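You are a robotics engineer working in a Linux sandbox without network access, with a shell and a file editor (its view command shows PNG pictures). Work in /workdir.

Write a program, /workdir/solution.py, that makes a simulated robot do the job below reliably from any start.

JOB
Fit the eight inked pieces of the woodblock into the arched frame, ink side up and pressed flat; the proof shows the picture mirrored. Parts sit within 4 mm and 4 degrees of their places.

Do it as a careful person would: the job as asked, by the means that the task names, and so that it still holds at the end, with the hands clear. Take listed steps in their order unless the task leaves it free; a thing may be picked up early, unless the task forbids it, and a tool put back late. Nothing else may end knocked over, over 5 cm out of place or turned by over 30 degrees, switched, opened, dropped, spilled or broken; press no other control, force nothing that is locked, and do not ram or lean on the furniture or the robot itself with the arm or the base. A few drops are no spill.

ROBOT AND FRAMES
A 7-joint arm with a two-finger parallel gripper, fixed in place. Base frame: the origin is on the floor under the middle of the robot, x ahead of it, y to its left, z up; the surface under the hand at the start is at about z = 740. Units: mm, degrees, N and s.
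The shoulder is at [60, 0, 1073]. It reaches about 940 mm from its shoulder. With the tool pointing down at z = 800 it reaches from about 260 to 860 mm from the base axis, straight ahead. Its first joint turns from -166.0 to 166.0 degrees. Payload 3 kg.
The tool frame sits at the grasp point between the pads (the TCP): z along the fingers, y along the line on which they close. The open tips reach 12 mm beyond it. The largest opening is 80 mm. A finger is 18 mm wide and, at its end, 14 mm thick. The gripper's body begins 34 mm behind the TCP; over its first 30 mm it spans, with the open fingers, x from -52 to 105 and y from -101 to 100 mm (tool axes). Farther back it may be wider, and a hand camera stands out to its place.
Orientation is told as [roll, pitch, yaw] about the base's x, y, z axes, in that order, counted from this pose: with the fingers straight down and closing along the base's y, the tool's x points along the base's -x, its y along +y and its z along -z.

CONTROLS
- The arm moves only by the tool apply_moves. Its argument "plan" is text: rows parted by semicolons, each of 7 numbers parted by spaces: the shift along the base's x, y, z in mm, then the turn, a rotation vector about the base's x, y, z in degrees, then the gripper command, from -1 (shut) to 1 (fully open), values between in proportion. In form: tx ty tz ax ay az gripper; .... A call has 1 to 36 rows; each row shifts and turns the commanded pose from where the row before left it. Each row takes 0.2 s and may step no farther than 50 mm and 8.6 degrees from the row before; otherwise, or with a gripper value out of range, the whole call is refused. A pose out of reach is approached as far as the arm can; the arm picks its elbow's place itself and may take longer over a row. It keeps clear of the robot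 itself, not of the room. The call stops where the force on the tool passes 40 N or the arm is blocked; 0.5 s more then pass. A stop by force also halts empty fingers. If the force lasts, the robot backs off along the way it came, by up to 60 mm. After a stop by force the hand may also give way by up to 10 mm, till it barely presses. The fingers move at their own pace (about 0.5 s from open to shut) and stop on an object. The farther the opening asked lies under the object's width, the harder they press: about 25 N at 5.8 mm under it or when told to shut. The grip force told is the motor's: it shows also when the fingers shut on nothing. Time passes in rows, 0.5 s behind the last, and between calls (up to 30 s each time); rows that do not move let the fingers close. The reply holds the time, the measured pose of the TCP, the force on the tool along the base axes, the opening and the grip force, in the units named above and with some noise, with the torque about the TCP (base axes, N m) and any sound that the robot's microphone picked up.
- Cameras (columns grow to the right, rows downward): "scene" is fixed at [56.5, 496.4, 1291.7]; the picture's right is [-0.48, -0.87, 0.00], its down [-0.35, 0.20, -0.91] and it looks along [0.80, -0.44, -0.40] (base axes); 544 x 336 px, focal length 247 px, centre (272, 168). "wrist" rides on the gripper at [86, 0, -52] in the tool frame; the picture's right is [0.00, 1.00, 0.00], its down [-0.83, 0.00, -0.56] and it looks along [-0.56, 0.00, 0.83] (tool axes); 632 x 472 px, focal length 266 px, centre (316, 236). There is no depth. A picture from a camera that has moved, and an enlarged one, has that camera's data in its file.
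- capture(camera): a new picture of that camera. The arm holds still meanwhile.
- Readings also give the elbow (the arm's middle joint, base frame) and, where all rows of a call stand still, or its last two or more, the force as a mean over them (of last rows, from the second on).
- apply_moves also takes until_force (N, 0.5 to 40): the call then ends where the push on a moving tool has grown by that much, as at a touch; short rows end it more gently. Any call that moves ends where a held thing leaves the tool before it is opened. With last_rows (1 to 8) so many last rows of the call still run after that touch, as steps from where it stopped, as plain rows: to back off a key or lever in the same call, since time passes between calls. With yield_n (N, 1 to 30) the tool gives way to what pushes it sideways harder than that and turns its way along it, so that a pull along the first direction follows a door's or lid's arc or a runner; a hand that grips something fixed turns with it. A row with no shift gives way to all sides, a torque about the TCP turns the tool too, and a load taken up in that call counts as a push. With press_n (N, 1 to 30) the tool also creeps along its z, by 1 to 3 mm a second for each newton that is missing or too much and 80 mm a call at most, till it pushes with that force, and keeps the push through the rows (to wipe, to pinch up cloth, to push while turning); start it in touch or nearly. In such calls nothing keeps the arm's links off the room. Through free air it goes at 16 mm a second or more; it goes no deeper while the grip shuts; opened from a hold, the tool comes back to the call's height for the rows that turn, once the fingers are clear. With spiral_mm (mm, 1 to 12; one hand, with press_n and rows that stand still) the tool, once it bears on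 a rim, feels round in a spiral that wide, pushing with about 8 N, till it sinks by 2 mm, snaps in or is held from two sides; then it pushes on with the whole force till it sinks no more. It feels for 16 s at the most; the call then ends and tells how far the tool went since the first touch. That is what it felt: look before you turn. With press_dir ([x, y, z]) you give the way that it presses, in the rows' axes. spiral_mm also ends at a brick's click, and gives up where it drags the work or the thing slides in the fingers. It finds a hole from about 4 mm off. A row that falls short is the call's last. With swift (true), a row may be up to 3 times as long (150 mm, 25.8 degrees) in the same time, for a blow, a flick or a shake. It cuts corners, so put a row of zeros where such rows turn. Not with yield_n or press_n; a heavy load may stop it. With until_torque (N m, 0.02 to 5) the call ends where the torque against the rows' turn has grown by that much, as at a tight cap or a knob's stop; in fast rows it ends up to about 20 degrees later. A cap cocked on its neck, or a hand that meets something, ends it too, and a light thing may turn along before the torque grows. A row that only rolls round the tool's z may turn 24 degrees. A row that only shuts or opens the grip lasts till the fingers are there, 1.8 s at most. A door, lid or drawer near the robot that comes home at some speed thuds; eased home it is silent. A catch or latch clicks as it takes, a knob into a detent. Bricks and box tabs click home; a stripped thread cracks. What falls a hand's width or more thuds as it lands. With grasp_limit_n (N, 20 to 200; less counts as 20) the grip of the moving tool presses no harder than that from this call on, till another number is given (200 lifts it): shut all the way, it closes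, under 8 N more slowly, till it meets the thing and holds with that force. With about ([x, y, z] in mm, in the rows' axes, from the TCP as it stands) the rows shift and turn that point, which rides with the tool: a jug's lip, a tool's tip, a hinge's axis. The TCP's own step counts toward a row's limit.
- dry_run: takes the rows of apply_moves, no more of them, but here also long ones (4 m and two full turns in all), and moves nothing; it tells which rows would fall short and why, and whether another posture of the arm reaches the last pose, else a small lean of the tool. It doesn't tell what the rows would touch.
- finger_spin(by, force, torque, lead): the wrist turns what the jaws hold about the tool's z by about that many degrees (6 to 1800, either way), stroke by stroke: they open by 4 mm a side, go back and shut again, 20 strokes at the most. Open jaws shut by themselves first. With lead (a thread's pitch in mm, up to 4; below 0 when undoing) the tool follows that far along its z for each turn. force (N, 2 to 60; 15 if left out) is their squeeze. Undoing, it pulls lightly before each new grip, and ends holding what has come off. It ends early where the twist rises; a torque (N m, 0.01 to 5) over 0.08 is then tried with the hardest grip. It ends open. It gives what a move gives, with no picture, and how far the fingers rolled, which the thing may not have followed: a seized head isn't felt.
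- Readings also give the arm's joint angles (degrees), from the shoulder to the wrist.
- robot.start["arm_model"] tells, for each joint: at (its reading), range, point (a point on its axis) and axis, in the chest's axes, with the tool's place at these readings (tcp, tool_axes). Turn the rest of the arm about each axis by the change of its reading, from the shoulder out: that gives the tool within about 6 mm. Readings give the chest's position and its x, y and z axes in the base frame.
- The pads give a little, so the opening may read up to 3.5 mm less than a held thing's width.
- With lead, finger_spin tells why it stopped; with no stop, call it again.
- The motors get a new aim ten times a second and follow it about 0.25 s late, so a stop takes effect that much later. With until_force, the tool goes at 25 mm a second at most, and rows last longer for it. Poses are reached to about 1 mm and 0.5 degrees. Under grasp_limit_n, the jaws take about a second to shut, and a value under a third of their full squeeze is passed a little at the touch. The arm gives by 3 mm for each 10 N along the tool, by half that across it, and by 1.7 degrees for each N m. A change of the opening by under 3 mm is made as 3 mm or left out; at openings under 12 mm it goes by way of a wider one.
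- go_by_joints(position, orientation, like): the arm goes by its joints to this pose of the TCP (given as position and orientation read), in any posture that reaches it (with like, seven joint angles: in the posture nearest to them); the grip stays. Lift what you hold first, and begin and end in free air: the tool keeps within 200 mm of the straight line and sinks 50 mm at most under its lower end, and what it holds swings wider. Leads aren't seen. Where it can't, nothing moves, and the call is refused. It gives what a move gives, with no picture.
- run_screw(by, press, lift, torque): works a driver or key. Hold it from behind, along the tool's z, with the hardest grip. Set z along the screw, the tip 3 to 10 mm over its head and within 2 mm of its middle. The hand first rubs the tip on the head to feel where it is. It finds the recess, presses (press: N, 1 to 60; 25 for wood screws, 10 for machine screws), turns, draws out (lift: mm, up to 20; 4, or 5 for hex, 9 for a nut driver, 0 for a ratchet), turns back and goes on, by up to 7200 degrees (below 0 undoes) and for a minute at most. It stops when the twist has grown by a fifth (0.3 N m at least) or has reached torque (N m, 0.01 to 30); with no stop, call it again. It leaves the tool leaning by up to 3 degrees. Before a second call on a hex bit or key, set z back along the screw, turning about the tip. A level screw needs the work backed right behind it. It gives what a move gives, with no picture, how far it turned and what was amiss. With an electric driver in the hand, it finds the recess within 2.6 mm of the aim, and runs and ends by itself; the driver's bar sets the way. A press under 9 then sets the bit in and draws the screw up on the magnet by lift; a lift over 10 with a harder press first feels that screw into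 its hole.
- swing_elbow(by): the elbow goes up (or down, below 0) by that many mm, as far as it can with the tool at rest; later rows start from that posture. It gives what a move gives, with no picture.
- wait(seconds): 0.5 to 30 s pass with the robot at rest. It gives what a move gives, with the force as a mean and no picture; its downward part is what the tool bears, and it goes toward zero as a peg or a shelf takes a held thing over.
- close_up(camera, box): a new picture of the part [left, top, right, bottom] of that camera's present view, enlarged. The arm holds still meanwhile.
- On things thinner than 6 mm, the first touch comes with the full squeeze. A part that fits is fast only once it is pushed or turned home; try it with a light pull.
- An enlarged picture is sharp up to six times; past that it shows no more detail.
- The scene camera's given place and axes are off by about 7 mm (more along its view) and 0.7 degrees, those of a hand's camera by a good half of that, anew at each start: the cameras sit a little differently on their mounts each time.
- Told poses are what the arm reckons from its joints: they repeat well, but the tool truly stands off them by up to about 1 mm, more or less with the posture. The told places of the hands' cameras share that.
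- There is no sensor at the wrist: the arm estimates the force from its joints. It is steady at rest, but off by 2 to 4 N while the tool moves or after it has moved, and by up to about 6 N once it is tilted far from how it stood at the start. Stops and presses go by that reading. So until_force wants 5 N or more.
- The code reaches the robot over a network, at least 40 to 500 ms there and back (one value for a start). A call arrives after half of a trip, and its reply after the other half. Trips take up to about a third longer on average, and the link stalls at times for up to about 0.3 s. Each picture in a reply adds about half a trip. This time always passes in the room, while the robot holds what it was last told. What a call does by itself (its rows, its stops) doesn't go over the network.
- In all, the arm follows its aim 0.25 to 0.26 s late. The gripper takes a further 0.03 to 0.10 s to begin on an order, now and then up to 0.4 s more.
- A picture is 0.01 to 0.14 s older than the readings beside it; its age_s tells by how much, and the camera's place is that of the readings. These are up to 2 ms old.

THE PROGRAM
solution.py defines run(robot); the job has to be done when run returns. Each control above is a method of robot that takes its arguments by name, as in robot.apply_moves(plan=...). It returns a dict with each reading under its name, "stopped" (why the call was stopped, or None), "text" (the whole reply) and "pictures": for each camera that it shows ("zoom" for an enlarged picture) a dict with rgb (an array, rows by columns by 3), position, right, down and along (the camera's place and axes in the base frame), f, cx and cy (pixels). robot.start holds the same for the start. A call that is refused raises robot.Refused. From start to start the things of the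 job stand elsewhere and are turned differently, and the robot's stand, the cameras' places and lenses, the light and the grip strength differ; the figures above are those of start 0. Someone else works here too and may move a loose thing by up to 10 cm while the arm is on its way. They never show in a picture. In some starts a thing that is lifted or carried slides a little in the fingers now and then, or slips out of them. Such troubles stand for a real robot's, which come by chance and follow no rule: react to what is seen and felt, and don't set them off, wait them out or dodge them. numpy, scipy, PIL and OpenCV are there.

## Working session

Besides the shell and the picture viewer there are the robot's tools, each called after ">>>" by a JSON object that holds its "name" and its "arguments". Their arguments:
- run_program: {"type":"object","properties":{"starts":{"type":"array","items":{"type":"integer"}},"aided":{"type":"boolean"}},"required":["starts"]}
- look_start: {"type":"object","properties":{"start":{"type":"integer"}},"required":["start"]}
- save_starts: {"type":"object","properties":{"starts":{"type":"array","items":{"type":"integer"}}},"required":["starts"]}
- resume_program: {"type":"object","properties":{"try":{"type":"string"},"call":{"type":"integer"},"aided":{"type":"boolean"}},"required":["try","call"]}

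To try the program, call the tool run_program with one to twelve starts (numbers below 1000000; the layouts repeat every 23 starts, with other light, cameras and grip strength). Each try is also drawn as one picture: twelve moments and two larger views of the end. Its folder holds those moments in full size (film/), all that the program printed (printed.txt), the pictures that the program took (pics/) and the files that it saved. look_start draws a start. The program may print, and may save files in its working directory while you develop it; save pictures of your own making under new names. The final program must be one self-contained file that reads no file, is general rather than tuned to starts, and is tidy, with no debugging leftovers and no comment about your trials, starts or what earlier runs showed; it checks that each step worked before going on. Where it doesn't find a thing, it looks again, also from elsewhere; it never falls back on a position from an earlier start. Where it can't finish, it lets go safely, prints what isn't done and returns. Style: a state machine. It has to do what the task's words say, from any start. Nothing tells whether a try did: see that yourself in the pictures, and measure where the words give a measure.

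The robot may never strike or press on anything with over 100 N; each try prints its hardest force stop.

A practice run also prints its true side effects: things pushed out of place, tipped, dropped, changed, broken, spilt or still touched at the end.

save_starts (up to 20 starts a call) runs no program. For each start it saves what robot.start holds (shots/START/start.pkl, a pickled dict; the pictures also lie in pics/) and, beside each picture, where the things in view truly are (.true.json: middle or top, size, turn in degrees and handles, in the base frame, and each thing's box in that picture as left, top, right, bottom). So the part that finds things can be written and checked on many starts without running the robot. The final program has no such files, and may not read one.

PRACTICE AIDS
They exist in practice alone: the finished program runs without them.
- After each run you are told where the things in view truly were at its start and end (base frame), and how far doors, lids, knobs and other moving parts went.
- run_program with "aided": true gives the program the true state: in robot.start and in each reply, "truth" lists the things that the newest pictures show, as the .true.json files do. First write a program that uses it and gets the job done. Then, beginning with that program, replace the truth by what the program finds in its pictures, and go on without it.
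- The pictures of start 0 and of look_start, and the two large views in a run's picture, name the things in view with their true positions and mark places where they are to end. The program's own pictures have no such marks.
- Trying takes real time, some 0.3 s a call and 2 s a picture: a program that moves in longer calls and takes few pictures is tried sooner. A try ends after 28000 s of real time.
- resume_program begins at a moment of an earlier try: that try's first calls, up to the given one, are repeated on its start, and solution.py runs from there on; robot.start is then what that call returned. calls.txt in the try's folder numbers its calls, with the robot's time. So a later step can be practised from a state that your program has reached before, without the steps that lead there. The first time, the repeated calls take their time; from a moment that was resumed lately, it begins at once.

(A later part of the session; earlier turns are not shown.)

View /workdir/v/a.png

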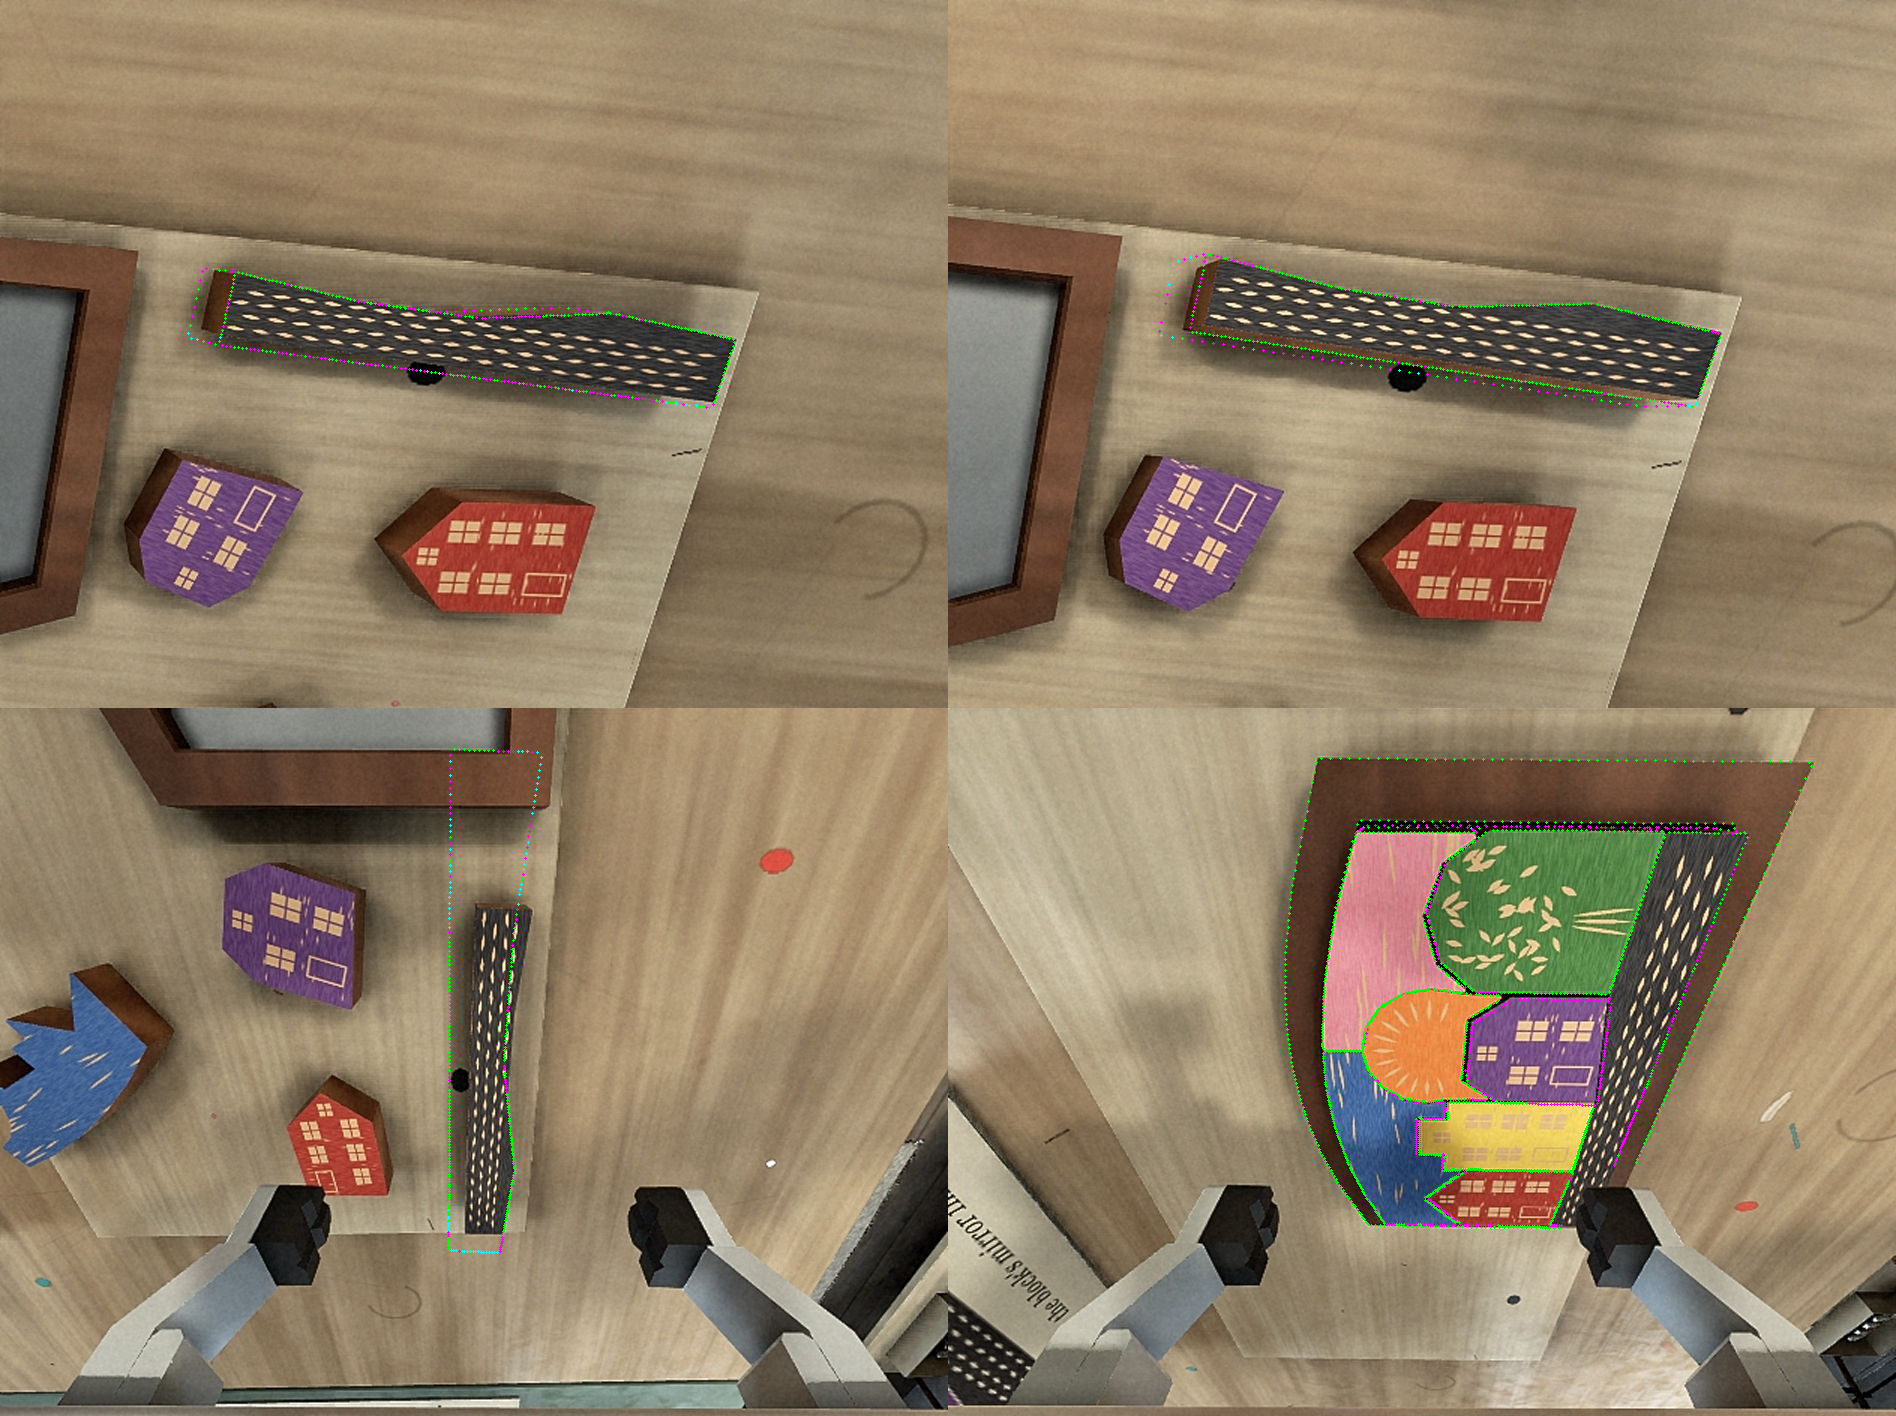

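```bash
cd /workdir && ls -la . src runs && cat build.py && cat src/p1_model.py
```

```text
.:
total 30632
drwxr-xr-x  8 agent agent     4096 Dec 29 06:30 .
drwxr-xr-x 22 root  root      4096 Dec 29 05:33 ..
-rw-r--r--  1 agent agent    39764 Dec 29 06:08 all.pkl
-rw-r--r--  1 agent agent     1345 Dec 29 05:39 base.py
-rw-r--r--  1 agent agent      514 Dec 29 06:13 build.py
-rw-r--r--  1 agent agent     2066 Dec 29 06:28 cal.pkl
-rw-r--r--  1 agent agent 31120576 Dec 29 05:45 cal12.pkl
-rw-r--r--  1 agent agent      895 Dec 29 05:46 design.py
-rw-r--r--  1 agent agent     3487 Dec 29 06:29 dev.py
drwxr-xr-x  2 agent agent     4096 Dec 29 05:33 pics
-rw-r--r--  1 agent agent    18961 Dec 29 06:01 poses.pkl
drwxr-xr-x 21 agent agent     4096 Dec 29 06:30 runs
drwxr-xr-x 25 agent agent     4096 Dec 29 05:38 shots
-rw-r--r--  1 agent agent      656 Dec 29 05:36 show_truth.py
-rw-r--r--  1 agent agent    35020 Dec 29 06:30 solution.py
drwxr-xr-x  2 agent agent     4096 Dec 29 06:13 src
drwxr-xr-x  3 agent agent     4096 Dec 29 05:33 start0
-rw-r--r--  1 agent agent      862 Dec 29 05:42 t1.py
-rw-r--r--  1 agent agent     1326 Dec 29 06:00 t10.py
-rw-r--r--  1 agent agent      857 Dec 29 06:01 t11.py
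-rw-r--r--  1 agent agent     1818 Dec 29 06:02 t12.py
-rw-r--r--  1 agent agent     1461 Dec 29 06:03 t13.py
-rw-r--r--  1 agent agent     1175 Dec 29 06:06 t14.py
-rw-r--r--  1 agent agent      590 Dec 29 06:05 t15.py
-rw-r--r--  1 agent agent      834 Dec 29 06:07 t16.py
-rw-r--r--  1 agent agent      697 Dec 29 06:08 t17.py
-rw-r--r--  1 agent agent      829 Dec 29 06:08 t18.py
-rw-r--r--  1 agent agent      704 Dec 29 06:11 t19.py
-rw-r--r--  1 agent agent     1278 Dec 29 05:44 t2.py
-rw-r--r--  1 agent agent     1251 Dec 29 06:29 t20.py
-rw-r--r--  1 agent agent      766 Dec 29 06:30 t21.py
-rw-r--r--  1 agent agent     2263 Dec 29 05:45 t3.py
-rw-r--r--  1 agent agent     1839 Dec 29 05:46 t4.py
-rw-r--r--  1 agent agent     2389 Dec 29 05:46 t5.py
-rw-r--r--  1 agent agent     1100 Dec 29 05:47 t6.py
-rw-r--r--  1 agent agent      588 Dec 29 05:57 t7.py
-rw-r--r--  1 agent agent     1015 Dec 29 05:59 t8.py
-rw-r--r--  1 agent agent     1113 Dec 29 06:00 t9.py
drwxr-xr-x  2 agent agent     4096 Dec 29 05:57 v
-rw-r--r--  1 agent agent      220 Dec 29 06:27 vw.py

runs:
total 84
drwxr-xr-x 21 agent agent 4096 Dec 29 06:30 .
drwxr-xr-x  8 agent agent 4096 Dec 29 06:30 ..
drwxr-xr-x  3 agent agent 4096 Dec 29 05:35 002_start1
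drwxr-xr-x  4 agent agent 4096 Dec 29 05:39 004_start12
drwxr-xr-x  4 agent agent 4096 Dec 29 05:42 005_start12
drwxr-xr-x  4 agent agent 4096 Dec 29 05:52 006_start12
drwxr-xr-x  4 agent agent 4096 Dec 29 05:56 007_start0
drwxr-xr-x  4 agent agent 4096 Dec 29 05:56 007_start1
drwxr-xr-x  4 agent agent 4096 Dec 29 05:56 007_start10
drwxr-xr-x  4 agent agent 4096 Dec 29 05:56 007_start11
drwxr-xr-x  4 agent agent 4096 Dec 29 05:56 007_start2
drwxr-xr-x  4 agent agent 4096 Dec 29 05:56 007_start3
drwxr-xr-x  4 agent agent 4096 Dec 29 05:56 007_start4
drwxr-xr-x  4 agent agent 4096 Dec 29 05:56 007_start5
drwxr-xr-x  4 agent agent 4096 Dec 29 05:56 007_start6
drwxr-xr-x  4 agent agent 4096 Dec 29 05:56 007_start7
drwxr-xr-x  4 agent agent 4096 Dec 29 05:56 007_start8
drwxr-xr-x  4 agent agent 4096 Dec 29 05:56 007_start9
drwxr-xr-x  4 agent agent 4096 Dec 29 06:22 008_start12
drwxr-xr-x  4 agent agent 4096 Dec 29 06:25 008_start6
drwxr-xr-x  4 agent agent 4096 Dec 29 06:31 009_start12

src:
total 80
drwxr-xr-x 2 agent agent  4096 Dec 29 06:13 .
drwxr-xr-x 8 agent agent  4096 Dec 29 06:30 ..
-rw-r--r-- 1 agent agent 10621 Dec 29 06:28 p1_model.py
-rw-r--r-- 1 agent agent  9207 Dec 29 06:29 p2_fit.py
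-rw-r--r-- 1 agent agent  8024 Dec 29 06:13 p3_find.py
-rw-r--r-- 1 agent agent  6307 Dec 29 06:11 p4_arm.py
-rw-r--r-- 1 agent agent  3763 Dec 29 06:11 p5_grasp.py
-rw-r--r-- 1 agent agent 18404 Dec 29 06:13 p6_job.py
-rw-r--r-- 1 agent agent  4513 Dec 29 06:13 z_debug.py
import glob,sys
src=''.join(open(f).read().rstrip('\n')+'\n\n\n' for f in sorted(glob.glob('/workdir/src/p[1-9]_*.py'))).rstrip('\n')+'\n'
if 'final' not in sys.argv:
    src+="STATES_DEBUG='find_frame calibrate find_pieces choose approach take carry align lower let_go check press recover inspect tip_over set_down drag turn_over push_over nudge withdraw'.split()\n"+open('/workdir/src/z_debug.py').read()
open('/workdir/solution.py','w').write(src); compile(src,'s','exec'); print(len(src.splitlines()),'lines')
"""Fits the eight inked pieces of the woodblock into their arched frame.

The hand camera finds the frame and the pieces by their outlines. Each piece is
taken near its top, measured again in the fingers, lowered into its place,
pressed flat and checked. Units: mm, degrees, N. Poses are 4 x 4 matrices in the
robot's base frame.
"""
import itertools
from dataclasses import dataclass

import cv2
import numpy as np
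from scipy import ndimage, optimize, spatial
from scipy.spatial.transform import Rotation

# ------------------------------------------------------------------ the block

# The block as seen from its ink side (the proof, mirrored), counter-clockwise.
ARCH = [(x, 142 - 22 * (x / 100) ** 2) for x in range(100, -101, -25)]
DISC = [(20 + 28 * np.cos(a), 96 + 28 * np.sin(a)) for a in np.linspace(0, np.pi, 9)]
BORDER = [(-100, 0), (100, 0), *ARCH]
OUTLINES = {
    "street": [(-100, 0), (100, 0), (100, 26), (46, 29), (-6, 21), (-52, 21), (-100, 25)],
    "gabled house": [(-100, 25), (-52, 21), (-52, 76), (-76, 97), (-100, 76)],
    "tree": [(46, 29), (100, 26), (100, 80), (91, 93), (75, 99), (58, 94), (46, 80)],
    "stepped house": [(-52, 21), (-6, 21), (-6, 88), (-17, 88), (-17, 101), (-41, 101),
                      (-41, 88), (-52, 88)],
    "low house": [(-6, 21), (46, 29), (46, 66), (35, 81), (5, 81), (-6, 66)],
    "day sky": [(-100, 77.8), (-97.94, 77.8), (-76, 97), (-54.06, 77.8), (-52, 77.8), (-52, 88),
                (-41, 88), (-41, 101), (-17, 101), (-17, 88), (-6, 88), *DISC[:3:-1],
                (20, 140.9), *ARCH[4:]],
    "evening sky": [(46.33, 82.6), (48.23, 82.6), (58, 94), (75, 99), (91, 93), (98.2, 82.6),
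                    (100, 82.6), *ARCH[:4], (20, 140.9), *DISC[4::-1]],
    "sun": [(-6, 68.7), (-4.02, 68.7), (5, 81), (35, 81), (44.02, 68.7), (46, 68.7), (46, 80),
            *DISC, (-6, 88)],
}
PLAY = 0.3              # each part is cut this far back from the lines above
THICKNESS = 22.0
CHAMFER = 1.5           # round the pieces' undersides and the frame's mouth
MOUTH_DEPTH = 5.0
RIM_WIDTH = 18.0
FRAME_HEIGHT = 20.0
POCKET_DEPTH = 10.6

# ------------------------------------------------------------------- geometry

UP = np.array([0.0, 0.0, 1.0])


def unit(v):
    return v / np.maximum(np.linalg.norm(v, axis=-1, keepdims=True), 1e-12)


def pose_of(position=(0, 0, 0), rotation=np.eye(3)):
    pose = np.eye(4)
    pose[:3, :3], pose[:3, 3] = rotation, position
    return pose


def turn(axis, degrees):
    return Rotation.from_rotvec(unit(np.asarray(axis, float)) * degrees, degrees=True).as_matrix()


def inverse(pose):
    return pose_of(-pose[:3, :3].T @ pose[:3, 3], pose[:3, :3].T)


def apply(pose, points):
    return points @ pose[:3, :3].T + pose[:3, 3]


def shifted(pose, by):
    return pose_of(pose[:3, 3] + by, pose[:3, :3])


def step_between(a, b):
    """The shift and the rotation vector (degrees) that lead from pose a to pose b."""
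    spin = Rotation.from_matrix(b[:3, :3] @ a[:3, :3].T).as_rotvec(degrees=True)
    return np.r_[b[:3, 3] - a[:3, 3], spin]


def stepped(pose, step):
    spin = Rotation.from_rotvec(step[3:], degrees=True).as_matrix()
    return pose_of(pose[:3, 3] + step[:3], spin @ pose[:3, :3])


def distance(a, b):
    """How far two poses lie apart: (mm, degrees)."""
    step = step_between(a, b)
    return np.linalg.norm(step[:3]), np.linalg.norm(step[3:])


def tilt_of(pose):
    return np.degrees(np.arccos(np.clip(pose[2, 2], -1, 1)))


def heading_of(pose):
    return np.degrees(np.arctan2(pose[1, 0] - pose[0, 1], pose[0, 0] + pose[1, 1]))


def wrapped(degrees, lowest=-180.0):
    return (degrees - lowest) % 360 + lowest


def at_height(points, z):
    return np.column_stack([points, np.broadcast_to(z, len(points))])


def edge_normals(polygon):
    along = unit(np.roll(polygon, -1, 0) - polygon)
    return np.column_stack([along[:, 1], -along[:, 0]])


def grown(polygon, by):
    after = edge_normals(polygon)
    before = np.roll(after, 1, 0)
    return polygon + by * (before + after) / (1 + (before * after).sum(1))[:, None]


def along_outline(polygon, spacing, margin=0.0):
    """Evenly spread points of a polygon's outline, with their outward normals."""
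    points, normals = [], []
    for a, b, normal in zip(polygon, np.roll(polygon, -1, 0), edge_normals(polygon)):
        length = np.linalg.norm(b - a)
        if length > 2 * margin:
            s = np.linspace(margin, length - margin, int(length / spacing) + 2) / length
            points.append(a + s[:, None] * (b - a))
            normals.append(np.tile(normal, (len(s), 1)))
    return np.vstack(points), np.vstack(normals)


def cross2(a, b):
    return a[..., 0] * b[..., 1] - a[..., 1] * b[..., 0]


def signed_distance(polygon, points):
    """Distance of points from a polygon's outline, negative inside."""
    edge = np.roll(polygon, -1, 0) - polygon
    rel = points[:, None] - polygon
    s = np.clip((rel * edge).sum(2) / (edge * edge).sum(1), 0, 1)
    gap = np.linalg.norm(rel - s[..., None] * edge, axis=2).min(1)
    spans = (rel[..., 1] >= 0) != (rel[..., 1] >= edge[:, 1])
    crossings = (spans & ((cross2(edge, rel) > 0) == (edge[:, 1] > 0))).sum(1)
    return np.where(crossings % 2 == 1, -gap, gap)


def moments_of(shape):
    """Area, centroid and covariance of a polygon or of a mask."""
    m = cv2.moments(shape.astype(np.float32))
    covariance = np.array([[m["mu20"], m["mu11"]], [m["mu11"], m["mu02"]]]) / m["m00"]
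    return m["m00"], np.array([m["m10"], m["m01"]]) / m["m00"], covariance


class Prism:
    """A polygon, perhaps with a hole, that reaches from z = -height up to z = 0."""

    def __init__(self, outline, height, hole=None):
        self.outline, self.height, self.hole = np.asarray(outline, float), height, hole
        self.radius = np.linalg.norm(self.outline, axis=1).max()

    def plan_distance(self, points):
        gap = signed_distance(self.outline, points)
        return gap if self.hole is None else np.maximum(gap, -signed_distance(self.hole, points))

    def clearance(self, points):
        """About how far points lie from the solid, negative inside."""
        above = np.maximum(points[:, 2], -self.height - points[:, 2])
        return np.maximum(self.plan_distance(points[:, :2]), above)

    def hides(self, eye, points):
        """Which lines of sight from the eye to the points pass through the solid."""
        ray = points - eye
        dz = np.where(abs(ray[:, 2]) < 1e-9, 1e-9, ray[:, 2])
        t = np.sort([-eye[2] / dz, (-self.height - eye[2]) / dz], axis=0)
        first, last = np.maximum(t[0], 0), np.minimum(t[1], 1 - 1 / np.linalg.norm(ray, axis=1))
        start = eye[:2] + ray[:, :2] * first[:, None]
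        span = (ray[:, :2] * (last - first)[:, None])[:, None]
        hidden = self.plan_distance(start) < 0
        for loop in (self.outline, self.hole):
            if loop is not None:
                edge, rel = np.roll(loop, -1, 0) - loop, loop - start[:, None]
                det = cross2(span, edge) + 1e-12
                a, b = cross2(rel, edge) / det, cross2(rel, span) / det
                hidden |= ((a > 0) & (a < 1) & (b > 0) & (b < 1)).any(1)
        return hidden & (last > first)


OUTLINE, CREASE = 1, 2      # an edge shows as one or the other: one of its faces is seen, or both


class Shape(Prism):
    """A prism with sample points on the edges that a camera can find.

    Each point has the normals of the two faces that meet there, and says in which
    guise it serves a rough fit (by colours) and a fine one (by sharp changes).
    """

    def __init__(self, outline, height, hole=None):
        super().__init__(outline, height, hole)
        self.points, self.tangents, self.face_a, self.face_b = np.zeros((4, 0, 3))
        self.rough, self.fine = np.zeros((2, 0), int)

    def add_edges(self, points, tangents, face_a, face_b, rough=0, fine=OUTLINE):
        for name, rows in (("points", points), ("tangents", tangents),
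                           ("face_a", face_a), ("face_b", face_b)):
            rows = np.broadcast_to(rows, points.shape)
            setattr(self, name, np.vstack([getattr(self, name), rows]))
        self.rough = np.r_[self.rough, np.full(len(points), rough)]
        self.fine = np.r_[self.fine, np.full(len(points), fine)]

    def add_ring(self, polygon, z, face_a, face_b, spacing, **guises):
        """An edge round a polygon; the faces' normals are given as (outward, upward)."""
        points, normals = along_outline(polygon, spacing, margin=1.2)
        faces = [unit(at_height(normals * out, up)) for out, up in (face_a, face_b)]
        self.add_edges(at_height(points, z), np.cross(UP, at_height(normals, 0)), *faces, **guises)


def piece_shape(lines):
    """The shape of a piece about the centroid of its ink face, and its home in the frame."""
    outline = grown(np.array(lines, float), -PLAY)
    centre = moments_of(outline)[1]
    shape = Shape(outline - centre, THICKNESS)
    shape.add_ring(shape.outline, 0, (0, 1), (1, 0), 1.5,
                   rough=OUTLINE | CREASE, fine=OUTLINE | CREASE)
    shape.add_ring(shape.outline, CHAMFER - THICKNESS, (1, 0), (1, -1), 4)
    shape.add_ring(grown(shape.outline, -CHAMFER), -THICKNESS, (1, -1), (0, -1), 4)
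    normals = at_height(edge_normals(shape.outline), 0)
    heights = np.linspace(4 - THICKNESS, -2, 5)
    for corner, before, after in zip(shape.outline, np.roll(normals, 1, 0), normals):
        if cross2(before, after) > 0:
            shape.add_edges(at_height(np.tile(corner, (5, 1)), heights), UP, before, after)
    shape.home = pose_of([*(centre - FRAME_MIDDLE), THICKNESS - POCKET_DEPTH])
    return shape


def frame_shape():
    """The shape of the frame about its middle at the rim's height."""
    border = np.array(BORDER, float) - FRAME_MIDDLE
    wall, slope = grown(border, PLAY), (-MOUTH_DEPTH, CHAMFER)
    shape = Shape(grown(border, RIM_WIDTH), FRAME_HEIGHT, hole=grown(wall, CHAMFER))
    shape.add_ring(shape.outline, 0, (0, 1), (1, 0), 3, rough=OUTLINE, fine=OUTLINE | CREASE)
    shape.add_ring(shape.outline, -FRAME_HEIGHT, (1, 0), (0, -1), 3, rough=OUTLINE)
    shape.add_ring(shape.hole, 0, (0, 1), slope, 3, rough=OUTLINE, fine=OUTLINE | CREASE)
    shape.add_ring(wall, -MOUTH_DEPTH, slope, (-1, 0), 3, rough=OUTLINE)
    # The floor mirrors the walls, which blurs its edge.
    shape.add_ring(wall, -POCKET_DEPTH, (0, 1), (-1, 0), 3, rough=CREASE, fine=0)
    return shape


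FRAME_MIDDLE = np.array([0.0, 71.0])
FRAME = frame_shape()
PIECES = {name: piece_shape(lines) for name, lines in OUTLINES.items()}

SHAPES = {"frame": FRAME, **PIECES}
```

```bash
cd /workdir && cat src/p2_fit.py src/p3_find.py
```

```text
# ------------------------------------------------------- pictures and fitting

FINGER_WIDTH, FINGER_THICKNESS, FINGER_TIP = 18.0, 14.0, 12.0
PALM = -34.0            # the gripper's body begins here on the tool's z


def hand_solids(tool, opening):
    """The fingers and the palm, a little enlarged, as (prism, pose) pairs."""
    finger = np.array([(-1, 14), (-1, -14), (8, -45), (42, -45), (38, -28), (18, -6), (16, 14)])
    finger = finger + (opening / 2, 0)
    sideways = np.array([[0, 0, 1], [1, 0, 0], [0, 1, 0]])
    solids = [(Prism(finger * (side, 1), 26), tool @ pose_of([13, 0, 0], sideways))
              for side in (1, -1)]
    palm = Prism([(-52, -101), (34, -101), (34, 101), (-52, 101)], 60)
    return solids + [(palm, tool @ pose_of([0, 0, PALM + 3]))]


def log_colour(rgb):
    """Redness, yellowness and brightness, each as a logarithm."""
    r, g, b = np.moveaxis(np.log(np.maximum(rgb, 0) + 8), -1, 0)
    return np.stack([r - g, g - b, (r + g + b) / 3], -1)


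class View:
    """A picture of the hand camera, with the pose of the tool that took it."""

    def __init__(self, picture, tool, mount, opening):
        self.rgb = np.asarray(picture["rgb"], np.float32)
        self.f = picture["f"]
        self.centre = np.array([picture["cx"], picture["cy"]]) - 0.5
        self.size = np.array(self.rgb.shape[1::-1])
        self.tool, self.mount = tool, mount
        self.hand = hand_solids(tool, opening)

    @property
    def pose(self):
        return self.tool @ self.mount

    @property
    def eye(self):
        return self.pose[:3, 3]

    def project(self, points):
        local = apply(inverse(self.pose), points)
        return local[..., :2] / np.maximum(local[..., 2:], 1) * self.f + self.centre

    def rays(self, pixels):
        return unit(at_height((pixels - self.centre) / self.f, 1)) @ self.pose[:3, :3].T

    def on_level(self, pixels, z):
        rays = self.rays(pixels)
        return self.eye + rays * ((z - self.eye[2]) / np.minimum(rays[:, 2], -0.05))[:, None]

    def sample(self, pixels, image=None):
        image = self.rgb if image is None else image
        return cv2.remap(image, pixels.astype(np.float32), None, cv2.INTER_LINEAR,
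                         borderMode=cv2.BORDER_REPLICATE)

    def sees(self, points, solids=()):
        pixels = self.project(points)
        seen = ((pixels > 3) & (pixels < self.size - 4)).all(1)
        for solid, pose in (*self.hand, *solids):
            back = inverse(pose)
            seen[seen] = ~solid.hides(apply(back, self.eye), apply(back, points[seen]))
        return seen


class EdgeProbe:
    """The edge points of a shape that a view shows, each with a search line across it."""

    def __init__(self, view, shape, pose, solids, rough=False):
        rotation = pose[:3, :3]
        points = apply(pose, shape.points)
        sight = unit(view.eye - points)
        a, b = ((faces @ rotation.T * sight).sum(1) for faces in (shape.face_a, shape.face_b))
        guise = np.where(a * b < 0, OUTLINE, np.where(np.minimum(a, b) > 0, CREASE, 0))
        top_shows = rotation[:, 2] @ unit(view.eye - pose[:3, 3]) > 0.15
        use = guise & (shape.rough if rough and top_shows else shape.fine) > 0
        self.wanted = use.sum()
        use[use] = view.sees(points[use], [(shape, pose), *solids])
        self.view, self.points = view, points[use]
        self.trust = np.where((guise & shape.rough)[use] > 0, 1.0, 0.4)
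        self.telling = (guise & (shape.rough | OUTLINE))[use] > 0       # the others may not show
        self.pixels = view.project(self.points)
        self.along, outward = (view.project(self.points + 0.2 * way[use] @ rotation.T) - self.pixels
                               for way in (shape.tangents, shape.face_b))
        self.along = unit(self.along)
        self.across = self.along[:, ::-1] * (1, -1)
        self.across *= np.where((outward * self.across).sum(1) < 0, -1, 1)[:, None]
        self.mm_per_px = apply(inverse(view.pose), self.points)[:, 2] / view.f

    def profiles(self, offsets):
        line = self.pixels[:, None] + self.across[:, None] * offsets[:, None]
        return np.mean([self.view.sample(line + self.along[:, None] * s) for s in (-1, 0, 1)], 0)

    def by_colours(self, reach):
        """Where each line passes from the shape's colours to those around it."""
        s = np.linspace(-1.5, 1.5, 37)
        offsets = s * reach
        cells = (log_colour(self.profiles(offsets)) + (1.0, 1.0, -2)) * (11, 11, 7)
        cells = np.ravel_multi_index(np.moveaxis(cells.astype(int), -1, 0), (28,) * 3, mode="clip")
        shares = []
        for weight in (np.clip(-s, 0, 1), np.clip(s, 0, 1)):
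            counts = np.bincount(cells.ravel(), np.tile(weight, len(cells)), 28 ** 3)
            shares.append(ndimage.gaussian_filter(counts.reshape((28,) * 3), 0.7).ravel()[cells])
        inside = (shares[0] - shares[1]) / (shares[0] + shares[1] + 1e-6)
        gain = ndimage.correlate1d(inside, np.r_[np.ones(6), 0, -np.ones(6)] / 12, axis=1)
        best = (gain - 0.1 * s ** 2)[:, 6:-6].argmax(1) + 6
        return offsets[best], gain[np.arange(len(best)), best] > 0.25

    def by_gradient(self, reach):
        """Where the sharpest change of colour lies on each line, to a fraction of a pixel."""
        offsets = np.arange(-reach - 3, reach + 3.01, 0.5)
        profiles = self.profiles(offsets)
        slope = np.linalg.norm(ndimage.gaussian_filter1d(profiles, 1.4, 1, order=1), axis=2) * 2
        left, middle, right = slope[:, 4:-6], slope[:, 5:-5], slope[:, 6:-4]
        offsets = offsets[5:-5]
        peaks = np.where((middle >= left) & (middle > right), middle, 0)
        best = (peaks * np.exp(-0.5 * (offsets / reach) ** 2)).argmax(1)
        pick = np.arange(len(best)), best
        bend = np.minimum(left[pick] - 2 * middle[pick] + right[pick], -1e-6)
        found = peaks[pick] > 1.5 + 0.025 * profiles.mean((1, 2))
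        return offsets[best] + np.where(found, 0.25 * (left[pick] - right[pick]) / bend, 0), found

    def planes(self, offsets):
        """The normals of the planes through the eye and the edges found."""
        pixels = self.pixels + self.across * offsets[:, None]
        return unit(np.cross(self.view.rays(pixels), self.view.rays(pixels + self.along)))


@dataclass
class Fit:
    pose: np.ndarray
    match: float = 0.0      # the share of the visible main edges that lie on edges of the picture
    seen: float = 0.0       # the share of the edges that nothing hides

    def good(self, match=0.7, seen=0.3):
        return self.match >= match and self.seen >= seen


def fit(parts, pose, views, give, slack, solids=(), anchor=None):
    """Lays a rigid group of (shape, relative pose) parts on the edges in the views.

    The pose may be off by slack mm at first. give tells how far it may leave the
    anchor pose: mm along and degrees about the base's axes.
    """
    anchor = pose if anchor is None else anchor
    stiffness = 1 / np.asarray(give, float) ** 2
    px = np.mean([np.linalg.norm(pose[:3, 3] - view.eye) / view.f for view in views])
    rough = [r for r in slack / px * np.array([1, 1, 0.7, 0.5, 0.35, 0.25, 0.15]) if r > 2.5]

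    def probes(rough):
        placed = [(shape, pose @ offset) for shape, offset in parts]
        return [EdgeProbe(view, shape, at, [*solids, *placed[:i], *placed[i + 1:]], rough)
                for view in views for i, (shape, at) in enumerate(placed)]

    for stage, reach in enumerate(rough + [2.5, 2.0, 1.5]):
        is_rough = stage < len(rough)
        rows = []
        for probe in probes(is_rough):
            if len(probe.points) > 5:
                offsets, found = (probe.by_colours if is_rough else probe.by_gradient)(reach)
                normals = probe.planes(offsets)
                rows.append(np.column_stack([
                    apply(inverse(pose), probe.points), normals, normals @ probe.view.eye,
                    probe.mm_per_px, probe.trust])[found])
        if sum(map(len, rows)) < 15:
            return Fit(pose)
        local, normals, level, scale, trust = np.split(np.vstack(rows), [3, 6, 7, 8], axis=1)
        noise = scale[:, 0] * (0.3 * reach if is_rough else 0.2 * reach)
        for _ in range(5):
            points = apply(pose, local)
            miss = (normals * points).sum(1) - level[:, 0]
            weight = trust[:, 0] / (noise ** 2 + miss ** 2) * 0.5
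            slope = np.hstack([normals, np.radians(np.cross(points - pose[:3, 3], normals))])
            step = np.linalg.solve(slope.T * weight @ slope + np.diag(stiffness),
                                   stiffness * step_between(pose, anchor)
                                   - slope.T @ (weight * miss))
            pose = stepped(pose, step)
    hits, shown, wanted = [], 0, 0
    for probe in probes(rough=False):
        wanted += probe.wanted
        if len(probe.points):
            offsets, found = probe.by_gradient(2.5)
            hits += list((found & (abs(offsets) < np.maximum(0.8, 0.35 / probe.mm_per_px)))[probe.telling])
            shown += len(offsets)
    return Fit(pose, sum(hits) / max(len(hits), 1), shown / max(wanted, 1))


def alone(shape):
    return [(shape, np.eye(4))]

# -------------------------------------------------------------- finding things

# Colours as log_colour gives them, less the colour of the bare table.
COLOURS = {
    "street": (-0.06, -0.17, -0.70), "gabled house": (0.78, -0.02, -0.40),
    "tree": (-0.53, 0.34, -0.40), "stepped house": (0.02, 0.50, 0.10),
    "low house": (0.28, -0.66, -0.30), "day sky": (-0.46, -0.59, -0.25),
    "evening sky": (0.30, -0.25, 0.15), "sun": (0.37, 0.42, -0.05),
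    "frame": (0.35, 0.20, -0.95),
}
WALNUT = "frame"        # the pieces' sides and backs have the frame's colour


def table_colour(view):
    colours = log_colour(view.rgb[::4, ::4]).reshape(-1, 3)
    woody = ((colours > (-0.02, 0.03, 4.0)) & (colours < (0.32, 0.45, 9.0))).all(1)
    return np.median(colours[woody], 0) if woody.mean() > 0.05 else np.array([0.14, 0.2, 4.9])


def colour_shares(rgb, table):
    """For each pixel, how likely it is to show each of the COLOURS."""
    colours = log_colour(rgb) - table
    spread = np.array([0.07, 0.07, 0.3], np.float32)
    scaled = (colours / spread).astype(np.float32)
    likeness = {}
    for name, colour in COLOURS.items():
        axis = np.array(colour, np.float32) / spread
        strength = np.clip(scaled @ axis / (axis @ axis), 0.65, 1.25)
        likeness[name] = np.exp(-0.5 * ((scaled - strength[..., None] * axis) ** 2).sum(-1))
    # The street is as grey as a shadow; its light dashes tell it from one.
    light = colours[..., 2].astype(np.float32)
    ground = cv2.morphologyEx(light, cv2.MORPH_OPEN, np.ones((4, 4)))
    dashes = cv2.medianBlur(cv2.blur(light - ground, (3, 3)), 5)
    grey = np.exp(-0.5 * (((colours[..., :2] - (-0.02, -0.1)) / 0.09) ** 2).sum(-1))
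    likeness["street"] = 5 * grey * np.clip(dashes / 0.06 - 0.7, 0, 1) * np.clip(-4 * ground, 0, 1)
    total = sum(likeness.values()) + np.exp(-0.5 * ((scaled * (1, 1, 0.5)) ** 2).sum(-1)) + 0.01
    # Where the red channel is burnt out, orange looks yellow.
    likeness["sun"] += likeness["stepped house"] * (rgb[..., 0] > 247)
    return {name: (value / total).astype(np.float32) for name, value in likeness.items()}


class Chart:
    """A view redrawn as a square map of a level round a centre, sorted by colours."""

    STEP = 1.5

    def __init__(self, view, centre, half):
        self.view, self.centre = view, np.asarray(centre, float)
        self.middle = int(half / self.STEP)
        ticks = np.arange(-self.middle, self.middle + 1) * self.STEP
        grid = np.dstack(np.meshgrid(ticks, ticks, 0.0)) + self.centre
        blur = max(0.3, 0.35 * self.STEP * view.f / np.linalg.norm(self.centre - view.eye))
        rgb = view.sample(view.project(grid), cv2.GaussianBlur(view.rgb, (0, 0), blur))
        coarse = grid[::4, ::4]
        seen = view.sees(coarse.reshape(-1, 3)).reshape(coarse.shape[:2])
        self.seen = np.kron(seen, np.ones((4, 4), np.float32))[:len(ticks), :len(ticks)]
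        self.shares = colour_shares(rgb, table_colour(view))

    def place_of(self, column, row):
        return self.centre + np.array([column - self.middle, row - self.middle, 0]) * self.STEP

    def patches(self, colour, shape):
        """The middles of the patches of a colour that are about as big as the shape, best first."""
        mask = (self.shares[colour] * self.seen > 0.5).astype(np.uint8)
        mask = cv2.morphologyEx(mask, cv2.MORPH_CLOSE, np.ones((3, 3)))
        labels, _ = ndimage.label(ndimage.binary_opening(mask, np.ones((5, 5))))
        wanted = np.linalg.eigvalsh(moments_of(shape.outline)[2])
        found = []
        for label, box in enumerate(ndimage.find_objects(labels), 1):
            _, middle, spread = moments_of(labels[box] == label)
            ratios = np.sqrt(np.linalg.eigvalsh(spread) / wanted) * self.STEP
            if 0.3 < ratios.min() and ratios.max() < 1.7 and 0.2 < ratios.prod() < 1.9:
                place = self.place_of(*middle + (box[1].start, box[0].start))
                found.append((abs(np.log(ratios)).sum(), place))
        return [place for _, place in sorted(found, key=lambda patch: patch[0])]

    def sketch(self, shape, pose, reach):
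        """Masks of the ink and of the bare wood that the shape would show in this pose."""
        eye = self.view.eye

        def drawn(polygon, z):
            rays = apply(pose, at_height(polygon, z)) - eye
            points = (eye + rays * (self.centre[2] - eye[2]) / rays[:, 2:] - self.centre)[:, :2]
            return np.round(points / self.STEP + reach).astype(np.int32)

        top, bottom = drawn(shape.outline, 0), drawn(shape.outline, -shape.height)
        mask = np.zeros((2 * reach + 1,) * 2, np.uint8)
        for wall in np.stack([top, np.roll(top, 1, 0), np.roll(bottom, 1, 0), bottom], 1):
            cv2.fillConvexPoly(mask, wall, 1)
        cv2.fillPoly(mask, [bottom], 1)
        if shape.hole is not None:
            cv2.fillPoly(mask, [top], 1)
            cv2.fillPoly(mask, [drawn(shape.hole, -POCKET_DEPTH / 2)], 3)
        elif pose[:3, 2] @ (eye - pose[:3, 3]) > 0:
            cv2.fillPoly(mask, [top], 2)
        return np.float32([0, 0, 1, 0])[mask], np.float32([0, 1, 0, -0.3])[mask]

    def guesses(self, name, stances):
        """The poses, from these stances at any heading, that best cover the thing's colours."""
        shape = SHAPES[name]
        reach = min(int((shape.radius + shape.height) / self.STEP), self.middle)
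        ink = (3 * self.shares[name] - 1) * self.seen
        wood = (2 * self.shares[WALNUT] - 1) * self.seen
        found = []
        for stance in stances:
            for heading in np.linspace(0, 360, int(shape.radius * 0.8), endpoint=False):
                pose = pose_of(self.centre, turn(UP, heading)) @ stance
                scores = sum(cv2.matchTemplate(image, mask, cv2.TM_CCORR) for image, mask
                             in zip((ink, wood), self.sketch(shape, pose, reach)) if mask.any())
                _, score, _, (column, row) = cv2.minMaxLoc(scores)
                shift = self.place_of(column + reach, row + reach) - self.centre
                found.append((score, shifted(pose, shift)))
        found.sort(key=lambda guess: -guess[0])
        best = []
        for score, pose in found:
            if score < max(0.75 * found[0][0], 60) or len(best) == 5:
                break
            if all(distance(pose, other)[1] > 20 for other in best):
                best.append(pose)
        return best


def stances_of(shape):
    """Groups of the ways in which a piece can lie, from the likeliest on, about a chart's centre."""
    leaning = [pose_of(rotation=turn((np.cos(a), np.sin(a), 0), 22))
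               for a in np.radians(np.arange(0, 360, 60))]
    fallen = [pose_of([0, 0, -THICKNESS], turn((1, 0, 0), 180))]
    hull = shape.outline[spatial.ConvexHull(shape.outline).vertices]
    for a, b, normal in zip(hull, np.roll(hull, -1, 0), edge_normals(hull)):
        if a @ (b - a) < 0 < b @ (b - a):
            rotation = np.array([np.cross(UP, [*normal, 0]), UP * -1, [*-normal, 0]])
            fallen.append(pose_of([0, 0, a @ normal - THICKNESS], rotation))
    return [[np.eye(4)], leaning, fallen]


def recognise(name, view, near, spread, solids=(), parts=None):
    """Finds the thing within spread mm of a place in a view; gives its Fit, or None."""
    shape = SHAPES[name]
    parts = parts or alone(shape)
    chart = Chart(view, near, shape.radius + shape.height + spread)
    best = Fit(np.eye(4))
    for stances in [[np.eye(4)]] if shape is FRAME else stances_of(shape):
        for pose in chart.guesses(name, stances):
            found = fit(parts, pose, [view], (15, 15, 15, 10, 10, 10), 4, solids)
            if 0.4 < found.match < 0.9:
                again = fit(parts, found.pose, [view], (15, 15, 15, 10, 10, 10), 2, solids)
                found = max(found, again, key=lambda f: f.match)
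            if found.seen > 0.6 and found.match > best.match:
                best = found
        if best.match > 0.85:
            break
    return best if best.good() else None
```

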